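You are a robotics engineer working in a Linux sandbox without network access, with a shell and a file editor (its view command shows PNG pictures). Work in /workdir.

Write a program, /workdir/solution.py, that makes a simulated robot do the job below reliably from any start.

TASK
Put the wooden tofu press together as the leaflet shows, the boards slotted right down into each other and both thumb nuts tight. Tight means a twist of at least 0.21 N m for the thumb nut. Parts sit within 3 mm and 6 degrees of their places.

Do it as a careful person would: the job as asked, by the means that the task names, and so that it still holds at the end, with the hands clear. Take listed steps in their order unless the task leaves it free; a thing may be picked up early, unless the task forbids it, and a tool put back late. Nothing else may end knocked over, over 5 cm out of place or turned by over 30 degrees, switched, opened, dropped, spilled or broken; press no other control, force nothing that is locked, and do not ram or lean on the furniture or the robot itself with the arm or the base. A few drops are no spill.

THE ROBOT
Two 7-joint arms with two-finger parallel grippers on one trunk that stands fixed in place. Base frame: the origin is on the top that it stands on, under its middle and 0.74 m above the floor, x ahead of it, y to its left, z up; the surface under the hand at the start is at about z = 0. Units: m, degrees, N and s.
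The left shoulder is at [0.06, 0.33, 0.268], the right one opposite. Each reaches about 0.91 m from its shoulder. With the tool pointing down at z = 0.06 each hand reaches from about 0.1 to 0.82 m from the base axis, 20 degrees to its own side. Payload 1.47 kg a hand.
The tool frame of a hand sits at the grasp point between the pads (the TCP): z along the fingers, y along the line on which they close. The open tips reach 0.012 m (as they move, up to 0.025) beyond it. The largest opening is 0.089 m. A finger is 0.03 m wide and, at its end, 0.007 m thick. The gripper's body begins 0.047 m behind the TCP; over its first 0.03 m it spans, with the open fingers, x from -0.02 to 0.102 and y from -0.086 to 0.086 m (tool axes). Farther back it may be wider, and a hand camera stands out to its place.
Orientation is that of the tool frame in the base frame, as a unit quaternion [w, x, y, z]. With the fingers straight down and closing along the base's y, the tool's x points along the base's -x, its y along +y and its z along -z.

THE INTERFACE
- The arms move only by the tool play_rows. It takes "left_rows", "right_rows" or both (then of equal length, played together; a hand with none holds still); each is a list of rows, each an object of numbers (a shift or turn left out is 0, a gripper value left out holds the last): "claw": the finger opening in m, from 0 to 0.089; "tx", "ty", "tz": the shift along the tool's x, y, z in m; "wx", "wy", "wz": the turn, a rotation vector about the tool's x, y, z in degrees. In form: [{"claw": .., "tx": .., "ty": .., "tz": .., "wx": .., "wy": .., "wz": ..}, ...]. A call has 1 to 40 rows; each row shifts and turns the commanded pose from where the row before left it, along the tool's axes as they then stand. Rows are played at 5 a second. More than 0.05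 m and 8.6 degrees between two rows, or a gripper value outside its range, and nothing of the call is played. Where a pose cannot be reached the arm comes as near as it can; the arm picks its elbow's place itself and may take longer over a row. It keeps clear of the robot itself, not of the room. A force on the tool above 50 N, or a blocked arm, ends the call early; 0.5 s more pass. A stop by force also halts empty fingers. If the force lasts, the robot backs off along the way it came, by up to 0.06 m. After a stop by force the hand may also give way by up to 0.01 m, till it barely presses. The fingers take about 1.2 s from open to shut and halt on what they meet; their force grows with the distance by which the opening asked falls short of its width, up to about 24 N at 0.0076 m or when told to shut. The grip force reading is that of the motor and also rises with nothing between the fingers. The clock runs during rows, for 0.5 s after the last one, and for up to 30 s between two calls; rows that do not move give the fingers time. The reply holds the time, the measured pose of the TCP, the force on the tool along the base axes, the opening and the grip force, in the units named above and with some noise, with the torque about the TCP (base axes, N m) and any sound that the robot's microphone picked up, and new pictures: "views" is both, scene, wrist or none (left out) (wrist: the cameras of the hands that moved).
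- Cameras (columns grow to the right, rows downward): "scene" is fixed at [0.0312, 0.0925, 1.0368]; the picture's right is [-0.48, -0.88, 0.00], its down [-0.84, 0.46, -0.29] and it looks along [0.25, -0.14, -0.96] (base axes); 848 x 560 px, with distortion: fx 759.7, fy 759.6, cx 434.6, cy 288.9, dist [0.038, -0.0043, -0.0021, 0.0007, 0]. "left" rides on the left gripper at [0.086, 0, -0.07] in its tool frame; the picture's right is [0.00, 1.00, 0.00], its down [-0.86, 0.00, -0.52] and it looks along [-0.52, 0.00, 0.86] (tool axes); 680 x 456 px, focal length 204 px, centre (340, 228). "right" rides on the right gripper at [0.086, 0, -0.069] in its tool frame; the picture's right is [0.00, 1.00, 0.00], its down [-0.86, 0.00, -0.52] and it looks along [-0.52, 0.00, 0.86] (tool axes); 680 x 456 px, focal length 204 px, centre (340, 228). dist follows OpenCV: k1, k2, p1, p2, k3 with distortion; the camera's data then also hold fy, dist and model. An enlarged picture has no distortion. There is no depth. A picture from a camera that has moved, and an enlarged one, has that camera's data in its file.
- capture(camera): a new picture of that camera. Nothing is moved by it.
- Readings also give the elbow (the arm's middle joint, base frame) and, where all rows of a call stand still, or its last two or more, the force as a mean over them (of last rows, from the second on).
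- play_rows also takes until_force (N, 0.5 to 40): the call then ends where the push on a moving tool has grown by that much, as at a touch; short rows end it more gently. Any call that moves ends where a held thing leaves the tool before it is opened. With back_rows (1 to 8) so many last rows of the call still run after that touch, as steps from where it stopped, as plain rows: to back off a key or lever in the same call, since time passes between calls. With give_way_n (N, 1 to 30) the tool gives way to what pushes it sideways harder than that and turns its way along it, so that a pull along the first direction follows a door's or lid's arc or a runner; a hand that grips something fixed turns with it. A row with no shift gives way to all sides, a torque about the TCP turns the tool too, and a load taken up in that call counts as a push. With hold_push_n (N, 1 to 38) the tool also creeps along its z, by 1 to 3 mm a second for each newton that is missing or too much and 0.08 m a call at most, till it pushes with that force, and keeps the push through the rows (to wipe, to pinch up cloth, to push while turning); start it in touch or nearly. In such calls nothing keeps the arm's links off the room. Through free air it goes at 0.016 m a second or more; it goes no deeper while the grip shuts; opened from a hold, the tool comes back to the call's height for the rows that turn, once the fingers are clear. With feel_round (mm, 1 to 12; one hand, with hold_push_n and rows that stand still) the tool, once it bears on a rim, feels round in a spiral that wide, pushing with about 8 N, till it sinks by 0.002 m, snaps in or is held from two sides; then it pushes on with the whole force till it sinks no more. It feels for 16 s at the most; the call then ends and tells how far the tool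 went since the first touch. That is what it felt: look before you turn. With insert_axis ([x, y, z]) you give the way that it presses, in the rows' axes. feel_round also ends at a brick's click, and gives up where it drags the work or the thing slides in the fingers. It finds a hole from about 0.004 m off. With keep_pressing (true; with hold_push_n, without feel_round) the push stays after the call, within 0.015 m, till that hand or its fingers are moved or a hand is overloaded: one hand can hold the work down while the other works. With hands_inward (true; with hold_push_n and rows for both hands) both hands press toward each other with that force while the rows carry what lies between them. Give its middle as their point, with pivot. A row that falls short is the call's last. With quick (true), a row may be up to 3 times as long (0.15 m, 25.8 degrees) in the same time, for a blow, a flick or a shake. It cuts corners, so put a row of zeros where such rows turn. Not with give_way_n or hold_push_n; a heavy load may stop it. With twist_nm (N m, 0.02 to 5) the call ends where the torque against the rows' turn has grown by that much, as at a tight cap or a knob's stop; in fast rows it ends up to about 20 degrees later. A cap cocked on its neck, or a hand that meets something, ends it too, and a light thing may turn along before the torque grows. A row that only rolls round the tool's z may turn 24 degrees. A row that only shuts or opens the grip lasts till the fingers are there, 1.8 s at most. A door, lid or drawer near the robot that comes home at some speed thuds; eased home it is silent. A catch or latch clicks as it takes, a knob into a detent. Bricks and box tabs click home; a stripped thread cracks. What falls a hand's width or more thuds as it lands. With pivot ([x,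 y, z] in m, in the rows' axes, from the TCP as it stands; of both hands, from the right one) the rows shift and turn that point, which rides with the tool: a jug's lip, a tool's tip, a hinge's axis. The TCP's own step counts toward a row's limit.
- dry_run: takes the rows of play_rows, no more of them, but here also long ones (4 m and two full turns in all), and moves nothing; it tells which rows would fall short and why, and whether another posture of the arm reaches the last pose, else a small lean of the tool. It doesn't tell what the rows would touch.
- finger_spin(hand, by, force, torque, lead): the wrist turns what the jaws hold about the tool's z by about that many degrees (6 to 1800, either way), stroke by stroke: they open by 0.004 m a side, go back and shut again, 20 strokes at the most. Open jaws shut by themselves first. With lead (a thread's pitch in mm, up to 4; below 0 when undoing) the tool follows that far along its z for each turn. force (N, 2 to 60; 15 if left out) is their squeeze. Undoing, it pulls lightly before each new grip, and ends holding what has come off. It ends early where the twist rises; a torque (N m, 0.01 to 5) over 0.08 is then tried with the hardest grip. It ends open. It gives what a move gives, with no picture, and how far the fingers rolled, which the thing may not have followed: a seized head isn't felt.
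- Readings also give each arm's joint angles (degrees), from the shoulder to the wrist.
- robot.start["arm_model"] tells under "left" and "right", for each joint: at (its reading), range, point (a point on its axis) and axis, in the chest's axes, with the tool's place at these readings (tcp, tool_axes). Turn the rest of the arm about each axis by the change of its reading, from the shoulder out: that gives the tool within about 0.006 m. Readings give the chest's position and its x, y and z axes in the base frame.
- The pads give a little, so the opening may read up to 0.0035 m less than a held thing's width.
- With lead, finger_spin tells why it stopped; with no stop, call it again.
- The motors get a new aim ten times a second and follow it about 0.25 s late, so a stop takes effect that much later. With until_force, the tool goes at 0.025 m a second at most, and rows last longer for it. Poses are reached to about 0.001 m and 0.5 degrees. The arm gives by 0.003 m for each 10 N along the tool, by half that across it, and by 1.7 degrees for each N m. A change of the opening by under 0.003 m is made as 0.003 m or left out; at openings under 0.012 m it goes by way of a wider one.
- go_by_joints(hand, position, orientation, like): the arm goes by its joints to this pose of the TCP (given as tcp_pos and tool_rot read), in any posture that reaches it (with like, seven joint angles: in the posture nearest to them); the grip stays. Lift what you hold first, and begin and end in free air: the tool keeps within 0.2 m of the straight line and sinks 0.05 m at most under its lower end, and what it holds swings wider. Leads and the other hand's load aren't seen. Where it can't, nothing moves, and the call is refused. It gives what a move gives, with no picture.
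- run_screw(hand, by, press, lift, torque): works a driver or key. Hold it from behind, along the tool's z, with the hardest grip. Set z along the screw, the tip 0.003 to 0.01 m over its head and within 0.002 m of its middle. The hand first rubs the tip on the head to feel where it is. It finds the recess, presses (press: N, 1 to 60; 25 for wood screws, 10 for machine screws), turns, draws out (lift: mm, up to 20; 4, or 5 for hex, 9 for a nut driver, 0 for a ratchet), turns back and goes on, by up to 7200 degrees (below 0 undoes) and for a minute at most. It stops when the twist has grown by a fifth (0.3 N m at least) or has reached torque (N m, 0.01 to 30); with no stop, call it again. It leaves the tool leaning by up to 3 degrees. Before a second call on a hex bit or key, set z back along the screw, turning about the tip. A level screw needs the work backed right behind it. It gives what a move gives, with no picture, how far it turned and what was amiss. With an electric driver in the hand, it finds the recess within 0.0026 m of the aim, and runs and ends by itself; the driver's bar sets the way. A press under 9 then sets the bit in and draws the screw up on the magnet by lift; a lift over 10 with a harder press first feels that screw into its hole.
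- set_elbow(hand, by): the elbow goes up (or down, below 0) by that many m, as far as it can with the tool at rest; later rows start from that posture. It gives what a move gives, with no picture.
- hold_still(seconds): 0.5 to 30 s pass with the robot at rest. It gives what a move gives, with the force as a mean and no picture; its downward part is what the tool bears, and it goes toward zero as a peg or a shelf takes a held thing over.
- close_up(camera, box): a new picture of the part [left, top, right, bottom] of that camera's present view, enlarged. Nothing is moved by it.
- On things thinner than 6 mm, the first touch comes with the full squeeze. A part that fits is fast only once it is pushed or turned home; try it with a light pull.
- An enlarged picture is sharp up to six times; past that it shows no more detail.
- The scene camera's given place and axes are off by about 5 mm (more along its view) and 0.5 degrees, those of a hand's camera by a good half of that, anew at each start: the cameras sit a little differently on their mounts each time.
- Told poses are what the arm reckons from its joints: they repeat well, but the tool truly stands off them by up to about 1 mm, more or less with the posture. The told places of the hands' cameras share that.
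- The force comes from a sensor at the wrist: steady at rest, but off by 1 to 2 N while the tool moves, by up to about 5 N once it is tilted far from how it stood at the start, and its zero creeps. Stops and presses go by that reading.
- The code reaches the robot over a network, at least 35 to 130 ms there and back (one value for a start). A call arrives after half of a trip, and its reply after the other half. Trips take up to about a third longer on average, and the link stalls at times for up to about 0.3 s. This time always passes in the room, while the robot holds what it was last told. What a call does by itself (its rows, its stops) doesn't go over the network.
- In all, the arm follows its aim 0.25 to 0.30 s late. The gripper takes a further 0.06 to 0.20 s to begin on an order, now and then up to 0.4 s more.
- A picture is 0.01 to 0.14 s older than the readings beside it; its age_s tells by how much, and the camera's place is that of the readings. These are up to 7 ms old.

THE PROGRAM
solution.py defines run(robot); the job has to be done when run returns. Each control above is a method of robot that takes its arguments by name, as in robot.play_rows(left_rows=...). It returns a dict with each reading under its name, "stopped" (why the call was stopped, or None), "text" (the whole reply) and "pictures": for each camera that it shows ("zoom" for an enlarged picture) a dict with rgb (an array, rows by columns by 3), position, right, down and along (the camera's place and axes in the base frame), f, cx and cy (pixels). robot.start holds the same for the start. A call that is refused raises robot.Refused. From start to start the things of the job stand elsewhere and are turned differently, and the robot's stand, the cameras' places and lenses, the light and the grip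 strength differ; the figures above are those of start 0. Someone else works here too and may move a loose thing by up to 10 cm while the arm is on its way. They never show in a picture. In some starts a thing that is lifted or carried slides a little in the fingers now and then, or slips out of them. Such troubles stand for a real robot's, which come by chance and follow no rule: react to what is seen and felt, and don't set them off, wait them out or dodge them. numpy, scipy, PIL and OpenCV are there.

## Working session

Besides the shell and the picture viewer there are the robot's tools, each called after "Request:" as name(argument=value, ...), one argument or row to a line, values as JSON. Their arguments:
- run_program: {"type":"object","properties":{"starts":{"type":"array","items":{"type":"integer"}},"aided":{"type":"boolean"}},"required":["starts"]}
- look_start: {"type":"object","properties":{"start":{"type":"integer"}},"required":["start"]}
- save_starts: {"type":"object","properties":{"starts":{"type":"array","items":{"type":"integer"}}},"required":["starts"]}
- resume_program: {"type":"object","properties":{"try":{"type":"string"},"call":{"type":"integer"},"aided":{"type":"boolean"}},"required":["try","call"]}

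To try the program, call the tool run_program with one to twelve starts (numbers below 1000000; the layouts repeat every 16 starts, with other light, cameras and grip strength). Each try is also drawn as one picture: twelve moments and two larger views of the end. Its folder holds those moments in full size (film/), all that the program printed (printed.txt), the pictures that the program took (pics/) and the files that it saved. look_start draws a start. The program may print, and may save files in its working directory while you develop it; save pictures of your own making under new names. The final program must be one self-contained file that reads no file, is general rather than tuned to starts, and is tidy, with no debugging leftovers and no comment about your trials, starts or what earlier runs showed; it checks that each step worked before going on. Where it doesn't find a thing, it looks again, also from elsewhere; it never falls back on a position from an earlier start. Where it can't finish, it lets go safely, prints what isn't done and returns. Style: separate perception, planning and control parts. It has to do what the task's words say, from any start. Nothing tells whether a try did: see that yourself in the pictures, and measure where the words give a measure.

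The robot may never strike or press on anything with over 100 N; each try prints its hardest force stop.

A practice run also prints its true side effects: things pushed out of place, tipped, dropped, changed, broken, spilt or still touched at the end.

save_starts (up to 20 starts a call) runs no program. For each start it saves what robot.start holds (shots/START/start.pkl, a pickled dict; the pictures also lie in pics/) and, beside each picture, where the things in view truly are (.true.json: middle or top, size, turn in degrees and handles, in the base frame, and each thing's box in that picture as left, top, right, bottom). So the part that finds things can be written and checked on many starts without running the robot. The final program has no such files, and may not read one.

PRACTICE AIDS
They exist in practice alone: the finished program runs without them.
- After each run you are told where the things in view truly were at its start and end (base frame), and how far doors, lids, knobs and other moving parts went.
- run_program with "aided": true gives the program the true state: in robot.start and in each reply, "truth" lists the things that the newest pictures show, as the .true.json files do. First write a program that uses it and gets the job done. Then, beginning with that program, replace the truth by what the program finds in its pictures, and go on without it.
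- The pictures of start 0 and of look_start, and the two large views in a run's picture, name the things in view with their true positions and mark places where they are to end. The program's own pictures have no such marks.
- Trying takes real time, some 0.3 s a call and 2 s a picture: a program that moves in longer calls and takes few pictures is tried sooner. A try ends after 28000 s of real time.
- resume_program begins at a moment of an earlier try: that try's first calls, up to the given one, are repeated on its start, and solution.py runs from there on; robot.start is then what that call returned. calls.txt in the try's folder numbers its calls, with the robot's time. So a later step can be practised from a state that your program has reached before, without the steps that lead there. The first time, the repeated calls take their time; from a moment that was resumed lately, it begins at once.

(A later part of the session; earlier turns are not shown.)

```bash
cd /workdir && cat src/38_world.py src/40_arm.py src/42_room.py src/44_plan.py
```

```text
@dataclass(eq=False)
class Thing:
    kind: Kind
    pose: np.ndarray


@dataclass
class World:
    """What is known of the work place."""
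    walls: Shape
    clutter: Shape                                  # things of no known shape
    base: Thing = None
    loose: list = field(default_factory=list)       # parts that wait to be built in
    built: list = field(default_factory=list)       # parts on the base, with poses in its frame
    standing: list = field(default_factory=list)    # the racks and the leaflet
    guessed: bool = True                            # nothing has been seen yet

    @classmethod
    def unseen(cls, free_ys):
        """Before the first look, the whole table may be taken; the room is as wide as the given places show."""
        clutter = Shape()
        clutter.block((-0.2, -1, 0), (0.7, 1, 0.14))
        clutter.block((0.47, -1, 0), (0.7, 1, 0.27))
        return cls(walls_shape(max(0.55, max(free_ys) + 0.15), min(-0.48, min(free_ys) - 0.15)), clutter)

    def built_solids(self):
        return [(thing.kind.shape, self.base.pose @ thing.pose) for thing in self.built]

    def seen_solids(self, without=None):
        """The things whose shapes are known, as (shape, pose) pairs."""
        things = [thing for thing in (self.base, *self.loose, *self.standing) if thing not in (None, without)]
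        return [(thing.kind.shape, thing.pose) for thing in things] + self.built_solids() + [(MAST, np.eye(4))]

    def solids(self, without=None):
        """All that the robot has to keep off, except the table."""
        return self.seen_solids(without) + [(self.clutter, np.eye(4)), (self.walls, np.eye(4))]


class Survey:
    """Takes stock of the table from far views: wide ones, and sharper ones of the work area."""

    LEAST_MERIT = 0.17

    def __init__(self, wide, sharp):
        self.wide, self.sharp = wide, sharp

    def cover(self, things):
        for view in self.wide + self.sharp:
            view.cover(things)

    def best(self, options):
        """Of the (merit, things) options, the things of the best one, if that is good enough."""
        merit, things = max(options, key=lambda option: option[0], default=(0, []))
        things = things if merit > self.LEAST_MERIT else []
        self.cover([(thing.kind.shape, thing.pose) for thing in things])
        return things

    def base(self, built, before):
        """The base with what is built on it; in doubt, it has not been turned end for end."""
        press = BASE.carrying([(thing.kind, thing.pose) for thing in built])
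        press, options = replace(press, colour="wood" if built else "dark"), []
        for score, place in likely_places(press, self.sharp, TABLE_AREA, 3):
            for way in ways_round(place, 2 if built else 1):
                fit = fit_from_afar(press, self.sharp, way)
                favour = 1.2 if built and fit.pose[:3, 0] @ before.pose[:3, 0] > 0 else 1.0
                options.append((favour * score * fit.support ** 2, [Thing(press, fit.pose)]))
        return next((Thing(BASE, thing.pose) for thing in self.best(options)), None)

    def rack(self, board, wanted):
        """A board's rack, followed by the boards in it."""
        rack, options = RACKS[board], []
        loads = [slots for count in range(wanted + 1) for slots in itertools.combinations(RACK_SLOTS, count)]
        for score, place in likely_places(rack, self.sharp, TABLE_AREA, 3):
            fits = [(fit_from_afar(rack.carrying([(board, slot) for slot in slots]), self.sharp, place), slots)
                    for slots in loads]
            fit, slots = max(fits, key=lambda pair: pair[0].evidence)
            things = [Thing(rack, fit.pose)] + [Thing(board, fit.pose @ slot) for slot in slots]
            options.append((score * fit.support ** 2, things))
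        return self.best(options)

    def leaflet(self, base):
        area = Area((0.4, base.pose[1, 3] - 0.3), (0.7, base.pose[1, 3] + 0.3))
        return self.best([(merit, [Thing(LEAFLET, fit.pose)]) for merit, fit in find(LEAFLET, self.wide, area)])

    def parts(self, kind, wanted):
        found = find(kind, self.sharp, TABLE_AREA, count=2 + 3 * wanted if kind.round else 3)
        things = []
        for merit, fit in found:
            if len(things) < wanted and all(distance(fit.pose, thing.pose) > kind.width / 2 for thing in things):
                things += self.best([(merit, [Thing(kind, fit.pose)])])
        return things

    def update(self, world, wanted):
        """Fill in the world, in which the wanted kinds should lie loose; tells whether the base was found."""
        base = self.base(world.built, world.base)
        if not base:
            return False
        world.base, world.standing, world.loose = base, self.leaflet(base), []
        for board in RACKS:
            things = self.rack(board, wanted.count(board))
            world.standing += things[:1]
            world.loose += things[1:]
        for kind in (PLUNGER, BAR, PLATE, BUFFER, NUT):
            if kind in wanted:
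                world.loose += self.parts(kind, wanted.count(kind))
        if world.guessed:
            ys = [thing.pose[1, 3] for thing in world.loose + world.standing + [base]]
            world.walls, world.guessed = walls_shape(max(0.55, max(ys) + 0.2), min(-0.48, min(ys) - 0.2)), False
        world.clutter = find_clutter([view.cover(world.seen_solids(), grow=15 * MM) for view in self.wide])
        return True


def sight_loose(hand, world, thing, place, doubt):
    """A close look at a part that should rest near that place."""
    kind = thing.kind
    view = hand.look_at(apply(place, kind.corners), 2 * doubt + 4 * MM)
    sigma = [doubt, doubt, 1 * MM, 0, 0, 20 * DEG * (kind is NUT) if kind.round else doubt / 0.12]
    return fit_edges([view], kind.shape, place, sigma, flat(*place[:2, 3], 0, place[2, 3]),
                     [hand.blocker] + world.seen_solids(thing))


def sight_held(hand, world, views, held, doubt):
    """Where the hand's part is, near a pose in the tool's frame; it can slide between the pads, hardly across them."""
    kind = hand.load.kind
    sigma = [max(doubt, 1.5 * MM), 0.4 * MM, doubt, 0.3 * DEG, doubt / (0.03 if kind.round else 0.08),
             10 * DEG * (kind is NUT) if kind.round else 0.3 * DEG]
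    return fit_edges(views, kind.shape, hand.tool @ held, sigma, hand.tool @ pose((0, 0, tip_reach(kind.width) - 0.01)),
                     [hand.blocker] + world.seen_solids())


def sight_base(hand, world, views, blockers, doubt):
    sigma = [doubt, doubt, 1 * MM, 0.1 * DEG, 0.1 * DEG, doubt / 0.17]
    return fit_edges(views, BASE.shape, world.base.pose, sigma, None,
                     [*blockers, *hand.blockers, *world.built_solids()])


def sight_seated(hand, world, views, kind, place):
    """How a part that has been let go sits near its place."""
    sigma = [0.7 * MM, 0.7 * MM, 2.5 * MM, 1 * DEG, 1 * DEG, 20 * DEG * (kind is NUT) if kind.round else 1 * DEG]
    return fit_edges(views, kind.shape, place, sigma, None, [hand.blocker] + world.seen_solids())
# =============================================================================
# Planning
# =============================================================================


class Arm:
    """The kinematics of one arm. Postures come in batches, one to a row."""

    TURN_WEIGHT = 0.3    # metres that count as much as a radian
    ELBOW_SEEDS = [(0, -0.3), *itertools.product((-1.7, -1.2, -0.7, -0.3, 0.3, 0.7, 1.2, 1.7), (-0.7, 0.4))]

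    def __init__(self, model, chest):
        self.low, self.high = np.radians(model["range"]).T
        self.points = apply(chest, model["point"])
        self.axes = unit(model["axis"]) @ chest[:3, :3].T
        self.tool = chest @ pose(model["tcp"], squared_up(np.transpose(model["tool_axes"])))
        self.tool, self.points, self.axes, _ = (part[0] for part in self.forward(-np.radians([model["at"]])))
        self.shoulder = self.points[0]
        self.side = np.sign(self.shoulder[1])
        self.ball_centres = self.shoulder + LINK_BALLS[:, :3] * (1, -self.side, 1)

    def forward(self, postures):
        """The tool's poses, the joints' points and axes, and how each link has moved from the zero posture."""
        count = len(postures)
        turns = Rotation.from_rotvec((postures[..., None] * self.axes).reshape(-1, 3))
        turns = turns.as_matrix().reshape(count, 7, 3, 3)
        links = np.tile(np.eye(4), (count, 8, 1, 1))
        points, axes = np.empty((2, count, 7, 3))
        for joint, (point, axis) in enumerate(zip(self.points, self.axes)):
            before, after = links[:, joint], links[:, joint + 1]
            points[:, joint] = before[:, :3, :3] @ point + before[:, :3, 3]
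            axes[:, joint] = before[:, :3, :3] @ axis
            after[:, :3, :3] = before[:, :3, :3] @ turns[:, joint]
            after[:, :3, 3] = points[:, joint] - after[:, :3, :3] @ point
        return links[:, 7] @ self.tool, points, axes, links

    def toward(self, postures, goal, damping):
        """The smallest joint moves that take the tool to the goal, and how far off it is now."""
        tools, points, axes, _ = self.forward(postures)
        slopes = np.concatenate([np.cross(axes, tools[:, None, :3, 3] - points), axes * self.TURN_WEIGHT], 2)
        turns = Rotation.from_matrix(goal[:3, :3] @ tools[:, :3, :3].mT).as_rotvec()
        errors = np.c_[goal[:3, 3] - tools[:, :3, 3], self.TURN_WEIGHT * turns]
        moves = (slopes @ np.linalg.solve(slopes.mT @ slopes + damping * np.eye(6), errors[..., None]))[..., 0]
        return moves / np.maximum(1, np.abs(moves).max(1, keepdims=True) / 0.4), np.linalg.norm(errors, axis=1)

    def solve(self, goal):
        """A variety of postures that put the tool at the goal."""
        way = goal[:3, 3] - 0.2 * goal[:3, 2] - self.shoulder
        bearing = np.arctan2(way[1], way[0]) * self.axes[0, 2]
        postures = np.array([(wrapped(bearing + swing), pitch, -swing, 2.0, 0.0, 1.2, roll)
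                             for swing, pitch in self.ELBOW_SEEDS for roll in (-2.2, 0, 2.2)])
        for _ in range(30):
            moves, errors = self.toward(postures, goal, 3e-4)
            postures = np.clip(postures + moves, self.low + 0.1, self.high - 0.1)
        postures = postures[errors < MM]
        return postures[np.unique(np.rint(postures / 0.25), axis=0, return_index=True)[1]]

    def follow(self, postures, goals):
        """The postures that the arm takes as its tool is led through the goals, and which keep up."""
        track, keeps_up = [], np.ones(len(postures), bool)
        for goal in goals:
            for _ in range(4):
                moves, errors = self.toward(postures, goal, 1e-5)
                postures = postures + moves
            keeps_up &= errors < MM
            track.append(postures)
        return np.stack(track, 1), keeps_up

    def slack(self, postures):
        """How far the joint nearest to its end is from it."""
        return np.minimum(postures - self.low, self.high - postures).min(-1)

    def balls(self, postures):
        """The link balls (x, y, z, radius) in each posture, and the tool's poses."""
        tools, _, _, links = self.forward(postures)
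        frames = links[:, BALL_LINKS]
        centres = (frames[..., :3, :3] @ self.ball_centres[..., None])[..., 0] + frames[..., :3, 3]
        return np.concatenate([centres, np.broadcast_to(LINK_BALLS[:, 3:], (*centres.shape[:2], 1))], 2), tools

    def all_balls(self, posture):
        """Balls round the whole arm and its hand."""
        balls, tools = self.balls(posture[None])
        return np.r_[balls[0], np.c_[apply(tools[0], HAND_BALLS[:, :3]), HAND_BALLS[:, 3]]]

    def apart(self, first, second):
        """How far any part of the arm is from itself in two postures."""
        return np.linalg.norm(self.all_balls(first) - self.all_balls(second), axis=1).max()
FAR = 0.05    # gaps are not told apart beyond this


class Room:
    """Convex solids in the base frame, to be kept clear of."""

    def __init__(self, things):
        self.solids = []
        for shape, place in things:
            for planes, corners in zip(shape.planes, shape.corners):
                normals, corners = planes[:, :3] @ place[:3, :3].T, apply(place, corners)
                self.solids.append((normals, planes[:, 3] + normals @ place[:3, 3], corners.min(0), corners.max(0)))

    def gaps(self, points, radii=0.0, far=FAR):
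        """The gap between each ball and the nearest solid."""
        centres = points.reshape(-1, 3)
        reach = far + np.max(radii)
        gaps = np.full(len(centres), reach)
        least, most = centres.min(0) - reach, centres.max(0) + reach
        for normals, offsets, low, high in self.solids:
            if (low < most).all() and (high > least).all():
                near = ((centres > low - reach) & (centres < high + reach)).all(1)
                gaps[near] = np.minimum(gaps[near], (centres[near] @ normals.T - offsets).max(1))
        return np.minimum(gaps.reshape(points.shape[:-1]) - radii, far)


def ball_gaps(first, second):
    """For each of a batch of sets of balls, the least gap to the balls of a second set."""
    a, b = first[..., :3], second[..., :3]
    squares = (a ** 2).sum(-1)[..., None] + (b ** 2).sum(-1)[..., None, :] - 2 * a @ b.mT
    return (np.sqrt(np.maximum(squares, 0)) - first[..., 3:] - second[..., None, :, 3]).min((-1, -2))


def hand_points(opening, spacing):
    return gripper_shape(round(opening, 3), True).skin(spacing)


def placed_all(frames, points):
    """The points as they lie in each of the frames."""
    frames = np.asarray(frames)
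    return points @ frames[:, :3, :3].mT + frames[:, None, :3, 3]


def shortfall(have, wanted):
    """A cost that rises from zero to one as a margin shrinks to nothing."""
    return np.clip(1 - have / wanted, 0, None) ** 2
FINGER_SLACK = 14 * MM     # how much wider than the part the fingers come and go
CARRY_LEVEL = 0.18         # the height of a part's foot between its places
PICK_LIFT = 15 * MM        # a part first goes straight up by this much
PICK_HOVER = 60 * MM       # and from there back along the tool, to where the hand has its first close look
PLACE_HOVER = 22 * MM      # how far above its first touch a part is lined up
STROKE = 90 * DEG          # how far the wrist turns a nut at one go
PARKED = np.radians([80, -5, -80, 45, 0, 130, 0])    # upright, with the shoulder's bulge turned to the back
LOOKOUTS = PARKED + np.radians([[0, 0, 0, 0, 0, 0, 0], [0, 0, 22, 0, 0, 0, 0], [0, 0, 0, 25, 0, -15, 0]])


@dataclass
class Way:
    """Tool poses: those that lead in from free air, and those at the goal, where room is tight."""
    aloft: list
    tight: list


@dataclass
class Reach:
    """The posture from which an arm goes in to a part's pose."""
    cost: float
    posture: np.ndarray
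    part: np.ndarray


@dataclass
class Transfer:
    """How one arm takes a thing; held is the thing's pose in the tool's frame."""
    cost: float
    arm: Arm
    thing: Thing
    held: np.ndarray
    pick: Reach


def grasps(kind):
    """Ways to hold a part, as (cost, the part's pose in the tool's frame), the plainest first."""
    leans = np.arange(-kind.lean, kind.lean + 1e-6, 10 * DEG if kind.round else 5 * DEG)
    shifts = np.arange(kind.span[0], kind.span[1] + 1e-6, 5 * MM)
    options = []
    for lean, shift in itertools.product(leans, np.union1d(-shifts, shifts)):
        tool = DOWN @ pose(turn=(0, lean, 0))
        downhill = -np.sign(tool[2, 0])
        pinch = apply(tool, (downhill * min(abs(lean) / (30 * DEG), 1) * 8 * MM, 0, tip_reach(kind.width)))
        lowest = apply(tool, (downhill * FINGER_HALF_WIDTH, 0, tip_reach(kind.width)))
        tool[:3, 3] = shift - pinch[0], 0, kind.tip_level - lowest[2]
        unseen = shift < -kind.footprint[0] / 2    # all of the part lies behind the fingers, as the camera sees it
        options.append((abs(lean) / (50 * DEG) + (abs(shift) - kind.span[0]) / 0.06 + 3 * unseen, inverse(tool)))
    return sorted(options, key=lambda option: option[0])


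def aloft(tool, held):
    return raised(tool, max(CARRY_LEVEL - (tool @ held)[2, 3], 0.02))


def pick_way(source, held):
    grip = source @ inverse(held)
    lifted = raised(grip, PICK_LIFT)
    hover = lifted @ pose((0, 0, -PICK_HOVER))
    return Way([aloft(hover, held), hover, lifted], [grip])


def place_way(target, held, step):
    seated = target @ inverse(held)
    hover = raised(seated, step.gates[0] + PLACE_HOVER)
    rolls = np.linspace(0, 1.25 * STROKE, 6) if step.screwed else [0.0]
    return Way([aloft(hover, held), hover], [target @ flat(0, 0, -roll) @ inverse(held) for roll in rolls])


def filled_in(poses, step):
    """The poses with more between them."""
    filled = [poses[0]]
    for start, end in zip(poses, poses[1:]):
        filled += [between(start, end, share) for share in np.linspace(0, 1, int(distance(start, end) / step) + 2)[1:]]
    return filled


def cheapest(options):
    return min(filter(None, options), key=lambda option: option.cost, default=None)


class Planner:
    """Finds grasps, postures and routes that keep clear of the world and of the robot itself."""

    def __init__(self, arms, world):
        self.arms, self.world = arms, world

    @staticmethod
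    def strain(arm, postures):
        """The cost of postures that are twisted, near a joint's end, or straight at the wrist."""
        twist = np.clip(np.abs(postures[..., [2, 4, 6]]) - (0.3, 0.5, 1.6), 0, None) @ (0.3, 0.15, 0.08)
        return twist + shortfall(arm.slack(postures), 20 * DEG) + shortfall(np.abs(postures[..., 5]), 20 * DEG)

    def gaps(self, arm, postures, other_posture, room, points):
        """For each posture, the least gap of the links to anything and of the hand to the arms."""
        balls, tools = arm.balls(postures)
        moving = balls[:, BALL_LINKS >= 2]
        hand = placed_all(tools, points)
        hand = np.concatenate([hand, np.zeros_like(hand[..., :1])], 2)
        other = next(other for other in self.arms if other is not arm).all_balls(other_posture)
        return np.min([room.gaps(moving[..., :3], moving[..., 3]).min(1), (moving[..., 2] - moving[..., 3]).min(1),
                       ball_gaps(moving, other), ball_gaps(balls[:, BALL_LINKS >= 5], balls[:, BALL_LINKS <= 2]),
                       ball_gaps(hand, other), ball_gaps(hand, balls[:, BALL_LINKS <= 3])], 0)

    def posture_for(self, arm, way, room, opening):
        """The cost and the best posture from which the arm can lead its tool along the way."""
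        poses = (way.aloft + way.tight)[::-1]
        postures = arm.solve(poses[0])
        if not len(postures):
            return np.inf, None
        track, keeps_up = arm.follow(postures, filled_in(poses, 0.05))
        gaps = self.gaps(arm, track.reshape(-1, 7), PARKED, room, hand_points(opening, 0.025))
        gaps = gaps.reshape(track.shape[:2]).min(1)
        costs = self.strain(arm, track).max(1) + 1.5 * shortfall(gaps, 0.04)
        costs[~keeps_up | (gaps < 6 * MM) | (arm.slack(track).min(1) < 4 * DEG)] = np.inf
        return costs.min(), track[costs.argmin(), -1]

    @staticmethod
    def crowding(way, kind, held, room, margin=1.5 * MM):
        """The cost of a way for the hand and its part; infinite where either comes within the margin of something."""
        opening = kind.width + FINGER_SLACK
        points = hand_points(opening, 5 * MM)
        points = points[points[:, 2] > -0.135]
        near_tips = points[:, 2] > tip_reach(opening) - 0.025
        gaps = room.gaps(placed_all(way.tight, points), far=0.012)
        if gaps.min() < margin:
            return np.inf
        hand = room.gaps(placed_all(filled_in(way.aloft, 0.03), hand_points(opening, 8 * MM)), far=0.012).min()
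        part = room.gaps(placed_all([tool @ held for tool in filled_in(way.aloft, 0.015)], kind.shape.skin(8 * MM)))
        least = min((gaps + 7 * MM * near_tips).min(), hand)
        return np.inf if min(hand, part.min()) < margin else 3 * shortfall(least, 0.011)

    def ways_in(self, kind, place, held, room, make_way, margin=1.5 * MM):
        """For each way round of the part, (crowding, the part's pose, way), the freest first."""
        ways = [(part, make_way(part, held)) for part in ways_round(place, kind.turns)]
        options = [(self.crowding(way, kind, held, room, margin), part, way) for part, way in ways]
        return sorted(options, key=lambda option: option[0])

    def reach(self, arm, kind, options, room):
        """The cheapest of the ways in for one arm, if it has one."""
        best = None
        for crowding, part, way in options:
            if crowding + 0.05 >= (best.cost if best else np.inf):
                break
            cost, posture = self.posture_for(arm, way, room, kind.width + FINGER_SLACK)
            cost += crowding + max(0.0, -arm.side * part[1, 3])
            if cost < (best.cost if best else np.inf):
                best = Reach(cost, posture, part)
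        return best

    def placing(self, arm, held, step, target):
        """How the arm sets down the part that it holds, if it can."""
        if step.screwed and held[2, 2] > -np.cos(8 * DEG):
            return None
        room = Room(self.world.solids())
        options = self.ways_in(step.kind, target, held, room, functools.partial(place_way, step=step), 0.0)
        return self.reach(arm, step.kind, options, room)

    def transfer(self, thing, step, target, source=None):
        """The best way to take the thing, from where it is or from another source, to the target."""
        kind, room, best = thing.kind, Room(self.world.solids(thing)), None
        for cost, held in grasps(step.hold or kind):
            bound = best.cost - 0.1 if best else np.inf
            if cost > bound - 0.15:
                break
            places = self.ways_in(kind, target, held, room, functools.partial(place_way, step=step))
            if cost + places[0][0] >= bound:
                continue
            picks = self.ways_in(kind, thing.pose if source is None else source, held, room, pick_way)
            for arm in self.arms if cost + places[0][0] + picks[0][0] < bound else []:
                pick = self.reach(arm, kind, picks, room)
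                place = pick and self.reach(arm, kind, places, room)
                if place:
                    best = cheapest([best, Transfer(cost + pick.cost + place.cost, arm, thing, held, pick)])
        return best

    def free_places(self, kind, target):
        """Free places on the table for a part of that kind, the handiest for the target first."""
        spots = np.mgrid[0.15:0.46:0.025, -0.55:0.5:0.025, 0.005:0.006].reshape(3, -1).T
        needed = kind.footprint[0] / 2 + 0.02
        room = Room(self.world.solids()).gaps(spots, far=needed + 0.04) - needed
        bearings = spots[:, :2] - np.where(spots[:, 1:2] > 0, *(arm.shoulder[:2] for arm in self.arms))
        stretch = np.linalg.norm(bearings, axis=1)
        costs = np.abs(stretch - 0.33) + 0.3 * np.linalg.norm(spots - target[:3, 3], axis=1) - 3 * room
        costs[(room < 0) | (stretch < 0.2)] = np.inf
        for _ in range(6):
            if np.isinf(costs.min()):
                return
            spot, bearing = spots[costs.argmin()], np.arctan2(*bearings[costs.argmin()][::-1])
            costs[np.linalg.norm(spots - spot, axis=1) < 0.07] = np.inf
            for yaw in [bearing] if kind.round else bearing + np.array([0, 90, 45, -45]) * DEG:
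                yield flat(*spot[:2], yaw)

    def stopovers(self, step, target):
        """The free places from which the step's part can be taken to the target."""
        return (place for place in self.free_places(step.kind, target)
                if self.transfer(Thing(step.kind, place), step, target))

    def route(self, arm, start, goal, other_posture, points):
        """Postures to pass through on a free way between two postures, if there is one.

        The points cover the hand and its load, in the tool's frame.
        """
        room = Room(self.world.solids())

        def gaps(postures):
            hand = placed_all(arm.forward(postures)[0], points)
            return np.min([self.gaps(arm, postures, other_posture, room, points), room.gaps(hand).min(1),
                           hand[..., 2].min(1) - 0.13], 0)

        @functools.cache
        def free(i, j):
            span = np.abs(nodes[j] - nodes[i]).max()
            shares = np.linspace(0, 1, int(span / (4 * DEG)) + 2)
            wanted = np.full(len(shares), 0.02)
            for node, way in ((i, shares * span), (j, (1 - shares) * span)):
                if node < 2:
                    wanted = np.minimum(wanted, ends[node] - 3 * MM + 0.015 * way)
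            return (gaps(nodes[i] + np.outer(shares, nodes[j] - nodes[i])) > wanted).all()

        ends, detours = gaps(np.array([start, goal])), self.detours(arm, start, goal)
        nodes = np.r_[[start, goal], detours[gaps(detours) > 0.025]]
        lengths = np.linalg.norm((nodes[:, None] - nodes) * (1, 1, 1, 1, 0.5, 0.5, 0.2), axis=2) + 0.2
        for _ in range(500):
            previous, route = dijkstra(lengths, indices=1, return_predecessors=True)[1], [0]
            if previous[0] < 0:
                break
            while route[-1] != 1:
                route.append(previous[route[-1]])
            blocked = next((leg for leg in zip(route, route[1:]) if not free(*sorted(leg))), None)
            if not blocked:
                return list(nodes[route[1:]])
            lengths[blocked], lengths[blocked[::-1]] = 0, 0
        return None

    @staticmethod
    def detours(arm, start, goal):
        """Postures that may help to get round something: higher up, further out, parked, and some near those."""
        detours = [PARKED, start, goal]
        for posture in (start, goal, (start + goal) / 2):
            tool = arm.forward(posture[None])[0][0]
            inward = unit((0.3, 0.1 * arm.side, tool[2, 3]) - tool[:3, 3])
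            for shift in (0.08 * Z_AXIS, 0.18 * Z_AXIS, 0.08 * (inward + Z_AXIS), 0.16 * inward + 0.08 * Z_AXIS):
                track, keeps_up = arm.follow(posture[None], filled_in([tool, shifted(tool, shift)], 0.06))
                detours += [track[0, -1]] if keeps_up[0] else []
        detours = np.array([np.r_[detour[:6], end[6]] for detour in detours for end in (start, goal)])
        strays = np.repeat(detours, 2, 0) + np.random.default_rng(0).normal(0, 15 * DEG, (2 * len(detours), 7))
        detours = np.r_[detours, strays]
        return detours[arm.slack(detours) > 4 * DEG]
```

```bash
cd /workdir && cat src/50_hand.py src/52_crew.py src/60_job.py
```

```text
# =============================================================================
# Control
# =============================================================================


class Setback(Exception):
    """Something did not work out; the text says what."""


@dataclass
class Load:
    """A part between the fingers, with poses in the tool's frame."""
    kind: Kind
    pose: np.ndarray        # as last seen
    taken: np.ndarray       # as it was taken, or after it last slid


class Hand:
    """One arm with its gripper and its camera."""

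    SWING = 60 * DEG       # the most that a joint turns in one move by joints
    SHARPEST = 6.0         # the most useful enlargement

    def __init__(self, robot, name):
        self.robot, self.name = robot, name
        chest = pose(robot.start["chest position"], squared_up(np.transpose(robot.start["chest axes"])))
        self.arm = Arm(robot.start["arm_model"][name], chest)
        self.read(robot.start)
        picture = robot.start["pictures"][name]
        self.mount = self.told_mount = inverse(self.tool) @ told_frame(picture)
        self.wide = View(picture, self.camera)
        self.load = None

    def read(self, reply):
        w, *xyz = reply[f"{self.name}_tool_rot"]
        self.tool = pose(reply[f"{self.name}_tcp_pos"], Rotation.from_quat([*xyz, w]).as_matrix())
        self.posture = np.radians(reply[f"{self.name}_joint angles"])
        self.opening = reply[f"{self.name}_gripper_width"]
        self.force = np.array(reply[f"{self.name}_force"])
        self.twist = -self.tool[:3, 2] @ reply[f"{self.name}_wrist_torque"]
        self.stopped = reply.get("stopped")
        return reply

    @property
    def camera(self):
        return self.tool @ self.mount

    @property
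    def blocker(self):
        return gripper_shape(round(self.opening, 3)), self.tool

    @property
    def part(self):
        """The pose of the part that the hand holds."""
        return self.tool @ self.load.pose

    @property
    def blockers(self):
        return [self.blocker] + ([(self.load.kind.shape, self.part)] if self.load else [])

    @property
    def outline(self):
        """Points all over the hand and its load, in the tool's frame."""
        points = hand_points(self.opening, 0.018)
        return np.r_[points, apply(self.load.pose, self.load.kind.shape.skin(0.012))] if self.load else points

    def check_load(self):
        if self.load and abs(self.opening - self.load.kind.width) > 4 * MM:
            name, self.load = self.load.kind.name, None
            raise Setback(f"the {name} is not between the fingers")

    def play(self, rows, **options):
        return self.read(self.robot.play_rows(**{f"{self.name}_rows": rows}, **options))

    @staticmethod
    def rows_between(start, end, step):
        way = offset(start, end)
        count = int(max(np.linalg.norm(way[:3]) / step, np.linalg.norm(way[3:]) / (4 * DEG))) + 1
        shares = [np.r_[way[:3] @ pose(turn=way[3:] * k / count)[:3, :3], way[3:] / DEG] / count for k in range(count)]
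        return [dict(zip(("tx", "ty", "tz", "wx", "wy", "wz"), share.tolist())) for share in shares]

    def play_all(self, rows, **options):
        """Play the rows and a still one; tells whether nothing stopped them."""
        rows = rows + [{}]
        for first in range(0, len(rows), 40):
            self.play(rows[first:first + 40], **options)
            if self.stopped:
                return False
        return True

    def move(self, *goals, step=0.02, **options):
        """Go straight from goal to goal, by that step a row."""
        legs = zip((self.tool, *goals), goals)
        return self.play_all([row for leg in legs for row in self.rows_between(*leg, step)], **options)

    def go(self, *goals, step=0.02, **options):
        """Like move, where nothing should be in the way."""
        arrived = self.move(*goals, step=step, **options)
        self.check_load()
        if not arrived:
            raise Setback(f"the {self.name} hand was stopped on its way")

    def rise(self):
        """Go straight up till the hand and its load are above everything."""
        lack = CARRY_LEVEL - apply(self.tool, self.outline)[:, 2].min()
        if lack > 5 * MM:
            self.move(raised(self.tool, lack), step=0.01)

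    def ease_to(self, goal, **options):
        """Come down on the goal from just above, so that the arm's play lies along the vertical."""
        above = raised(goal, 4 * MM)
        rows = self.rows_between(self.tool, above, 0.012) + [{}] + self.rows_between(above, goal, 2.1 * MM)
        return self.play_all(rows, **options)

    def set_opening(self, opening):
        self.play([{"claw": float(opening)}])

    def swing(self, postures):
        """Go by the joints through the postures, as long as the arm keeps to them."""
        for goal in postures:
            pieces = int(np.abs(goal - self.posture).max() / self.SWING) + 1
            for posture in np.linspace(self.posture, goal, pieces + 1)[1:]:
                tool = self.arm.forward(posture[None])[0][0]
                *xyz, w = Rotation.from_matrix(tool[:3, :3]).as_quat().tolist()
                try:
                    self.read(self.robot.go_by_joints(hand=self.name, position=tool[:3, 3].tolist(),
                                                      orientation=[w, *xyz], like=np.degrees(posture).tolist()))
                except self.robot.Refused:
                    return
                if self.stopped or self.arm.apart(posture, self.posture) > 0.035:
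                    return

    def roll(self, angle, first=(), **options):
        """Turn briskly about the tool's axis, after the rows given first; tells whether nothing stopped that."""
        count = int(abs(angle) / (24 * DEG)) + 1
        return self.play_all([*first] + [{"wz": angle / DEG / count}] * count, **options)

    def feel_round(self, push):
        """Push straight down and feel for the way in."""
        self.play([{}] * 10, hold_push_n=push, feel_round=2, insert_axis=(-self.tool[2, :3]).tolist())

    def mean_twist(self, count):
        """The torque with which the tool turns something about its axis, as a mean of readings at rest."""
        twists = []
        for _ in range(count):
            self.play([{}])
            twists.append(self.twist)
        return np.mean(twists)

    def viewed(self, picture):
        """The picture as a view; its axes also tell the tool's turn more finely than the readings do."""
        self.tool = pose(self.tool[:3, 3], (told_frame(picture) @ inverse(self.told_mount))[:3, :3])
        return View(picture, self.camera)

    def glance(self):
        """The camera's whole view."""
        return self.viewed(self.robot.capture(camera=self.name)["pictures"][self.name])

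    def look_at(self, points, margin=8 * MM):
        """An enlarged view of the points and of that much round them."""
        local = apply(inverse(self.camera), points)
        depth = np.maximum(local[:, 2:], 0.03)
        size = self.wide.size
        low, high = (np.clip(bound(self.wide.centre + self.wide.focal * (local[:, :2] + sign * margin) / depth, 0),
                             0, size) for bound, sign in ((np.min, -1), (np.max, 1)))
        half = size / 2 * max(((high - low) / size).max(), 1 / self.SHARPEST)
        return self.close_up(np.clip((low + high) / 2, half, size - half), half)

    def close_up(self, middle, half):
        box = np.r_[middle - half, middle + half].round(1).tolist()
        return self.viewed(self.robot.close_up(camera=self.name, box=box)["pictures"]["zoom"])

    def scan(self):
        """The whole view, and four enlarged views that together show the work area."""
        wide = self.glance()
        half = wide.size / 8
        middle = np.clip(wide.project(np.array([0.295, -0.05, 0])), 2 * half, wide.size - 2 * half).round()
        return [wide] + [self.close_up(middle + half * way, half) for way in itertools.product((-1, 1), repeat=2)]

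    def calibrate(self):
        """Find how the camera really sits, from how it sees the open fingers."""
        shape = open_fingers_shape()
        view = self.look_at(apply(self.tool, shape.samples[:, :3]), 12 * MM)
        fit = fit_edges([view], shape, self.tool, [3 * MM, 3 * MM, 5 * MM] + 3 * [0.6 * DEG], view.frame)
        self.mount = inverse(fit.pose) @ view.frame
        return fit
class Crew:
    """The two hands, what they know of the work place, and how they get about in it."""

    LOOKOUT_LEVEL = 0.42

    def __init__(self, robot):
        self.hands = [Hand(robot, name) for name in ("left", "right")]
        self.world = World.unseen([hand.tool[1, 3] for hand in self.hands])
        self.planner = Planner([hand.arm for hand in self.hands], self.world)

    @property
    def carrier(self):
        return next((hand for hand in self.hands if hand.load), None)

    def other(self, hand):
        return self.hands[1 - self.hands.index(hand)]

    def wake(self):
        """Get to know the cameras, and lift the hands clear of the table, which has not been seen yet."""
        for hand in self.hands:
            hand.calibrate()
            hand.move(raised(hand.tool, max(0.0, self.LOOKOUT_LEVEL - hand.tool[2, 3])), step=0.04)

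    def travel(self, hand, posture):
        """Go to the posture; if the arm insists on a slightly different one for the same pose, that will do."""
        goal = hand.arm.forward(posture[None])[0][0]
        for leeway in (0.035, 0.05, 0.07, 0.09):
            route = self.planner.route(hand.arm, hand.posture, posture, self.other(hand).posture, hand.outline)
            hand.swing(route or [])
            hand.check_load()
            if distance(hand.tool, goal) < 0.012 and hand.arm.apart(hand.posture, posture) < leeway:
                return
        raise Setback(f"the {hand.name} arm finds no free way")

    def park(self, hand, posture=PARKED):
        if hand.arm.apart(hand.posture, posture) > 0.035:
            hand.rise()
            self.travel(hand, posture)

    def park_both(self, posture=PARKED):
        """Park the hands as far as they get, the one that is further out first."""
        for hand in 2 * sorted(self.hands, key=lambda hand: -hand.arm.side * hand.tool[1, 3]):
            try:
                self.park(hand, posture)
            except Setback as setback:
                print(f"While parking: {setback}.")

    def take_stock(self, wanted, lookout):
        """Look the whole table over for the base and the wanted kinds."""
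        self.park_both(lookout)
        scans = [hand.scan() for hand in self.hands]
        balls = np.vstack([hand.arm.balls(hand.posture[None])[0][0, BALL_LINKS <= 4] for hand in self.hands])
        for hand, views in zip(self.hands, scans):
            for view in views:
                view.cover(hand.blockers + [(MAST, np.eye(4))], balls)
        survey = Survey([views[0] for views in scans], [view for views in scans for view in views[1:]])
        if not survey.update(self.world, wanted):
            raise Setback("the base is not in sight")
# =============================================================================
# The job
# =============================================================================


class Job:
    """Goes through the leaflet's steps; after a setback it looks the table over again."""

    SETBACKS = 6    # for one step

    def __init__(self, robot):
        self.crew, self.failures = Crew(robot), (Setback, robot.Refused)
        self.world, self.planner = self.crew.world, self.crew.planner

    @property
    def steps_left(self):
        return STEPS[len(self.world.built):]

    def choose(self, step, target):
        """The best transfer of a part to the target or, failing that, to a place from which it gets there."""
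        things = [thing for thing in self.world.loose if thing.kind is step.kind]
        if not things:
            raise Setback(f"no {step.kind.name} is in sight")
        goals = itertools.chain([(step, target)], ((Step(step.kind, None), spot)
                                                   for spot in self.planner.stopovers(step, target)))
        for goal in goals:
            transfer = cheapest(self.planner.transfer(thing, *goal) for thing in things)
            if transfer:
                return transfer
        raise Setback(f"the {step.kind.name} is out of reach")

    def put_aside(self, hand, places):
        """Set the hand's part down at the first of the places that it gets to."""
        kind = hand.load.kind
        for place in places:
            reach = self.planner.placing(hand.arm, hand.load.pose, Step(kind, None), place)
            if reach:
                return set_down(self.crew, hand, reach)
        raise Setback(f"there is no place to set the {kind.name} down")

    def carry_out(self, step):
        for _ in range(3):
            if not self.crew.carrier:
                Taker(self.crew, self.choose(step, self.world.base.pose @ step.seat)).take()
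            hand, target = self.crew.carrier, self.world.base.pose @ step.seat
            self.crew.park(self.crew.other(hand))
            reach = self.planner.placing(hand.arm, hand.load.pose, step, target)
            if reach:
                return Fitter(self.crew, hand, step, reach).build_in()
            self.put_aside(hand, self.planner.stopovers(step, target))
        raise Setback(f"no grasp gets the {step.kind.name} to its place")

    def take_stock(self, lookout):
        wanted = [step.kind for step in self.steps_left[1 if self.crew.carrier else 0:]]
        self.crew.take_stock(wanted, LOOKOUTS[lookout % len(LOOKOUTS)])

    def build(self):
        """Tells whether all steps got done."""
        setbacks, in_doubt = Counter(), True
        while self.steps_left and setbacks[self.steps_left[0]] < self.SETBACKS:
            step = self.steps_left[0]
            try:
                if in_doubt:
                    self.take_stock(max(setbacks[step] - 1, 0))
                in_doubt = False
                self.carry_out(step)
            except self.failures as setback:
                print(f"Setback: {setback}.")
                setbacks[step] += 1
                in_doubt = True
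        return not self.steps_left

    def clear_hands(self):
        """Set down what is still held, and park."""
        for _ in range(3):
            hand = self.crew.carrier
            try:
                if hand:
                    hand.rise()
                    self.put_aside(hand, self.planner.free_places(hand.load.kind, hand.part))
            except self.failures as setback:
                print(f"Setback: {setback}.")
        self.crew.park_both()

    def run(self):
        self.crew.wake()
        done = self.build()
        self.clear_hands()
        print("The press is together." if done else
              "Not built in: " + ", ".join(step.kind.name for step in self.steps_left) + ".")


def run(robot):
    Job(robot).run()
```

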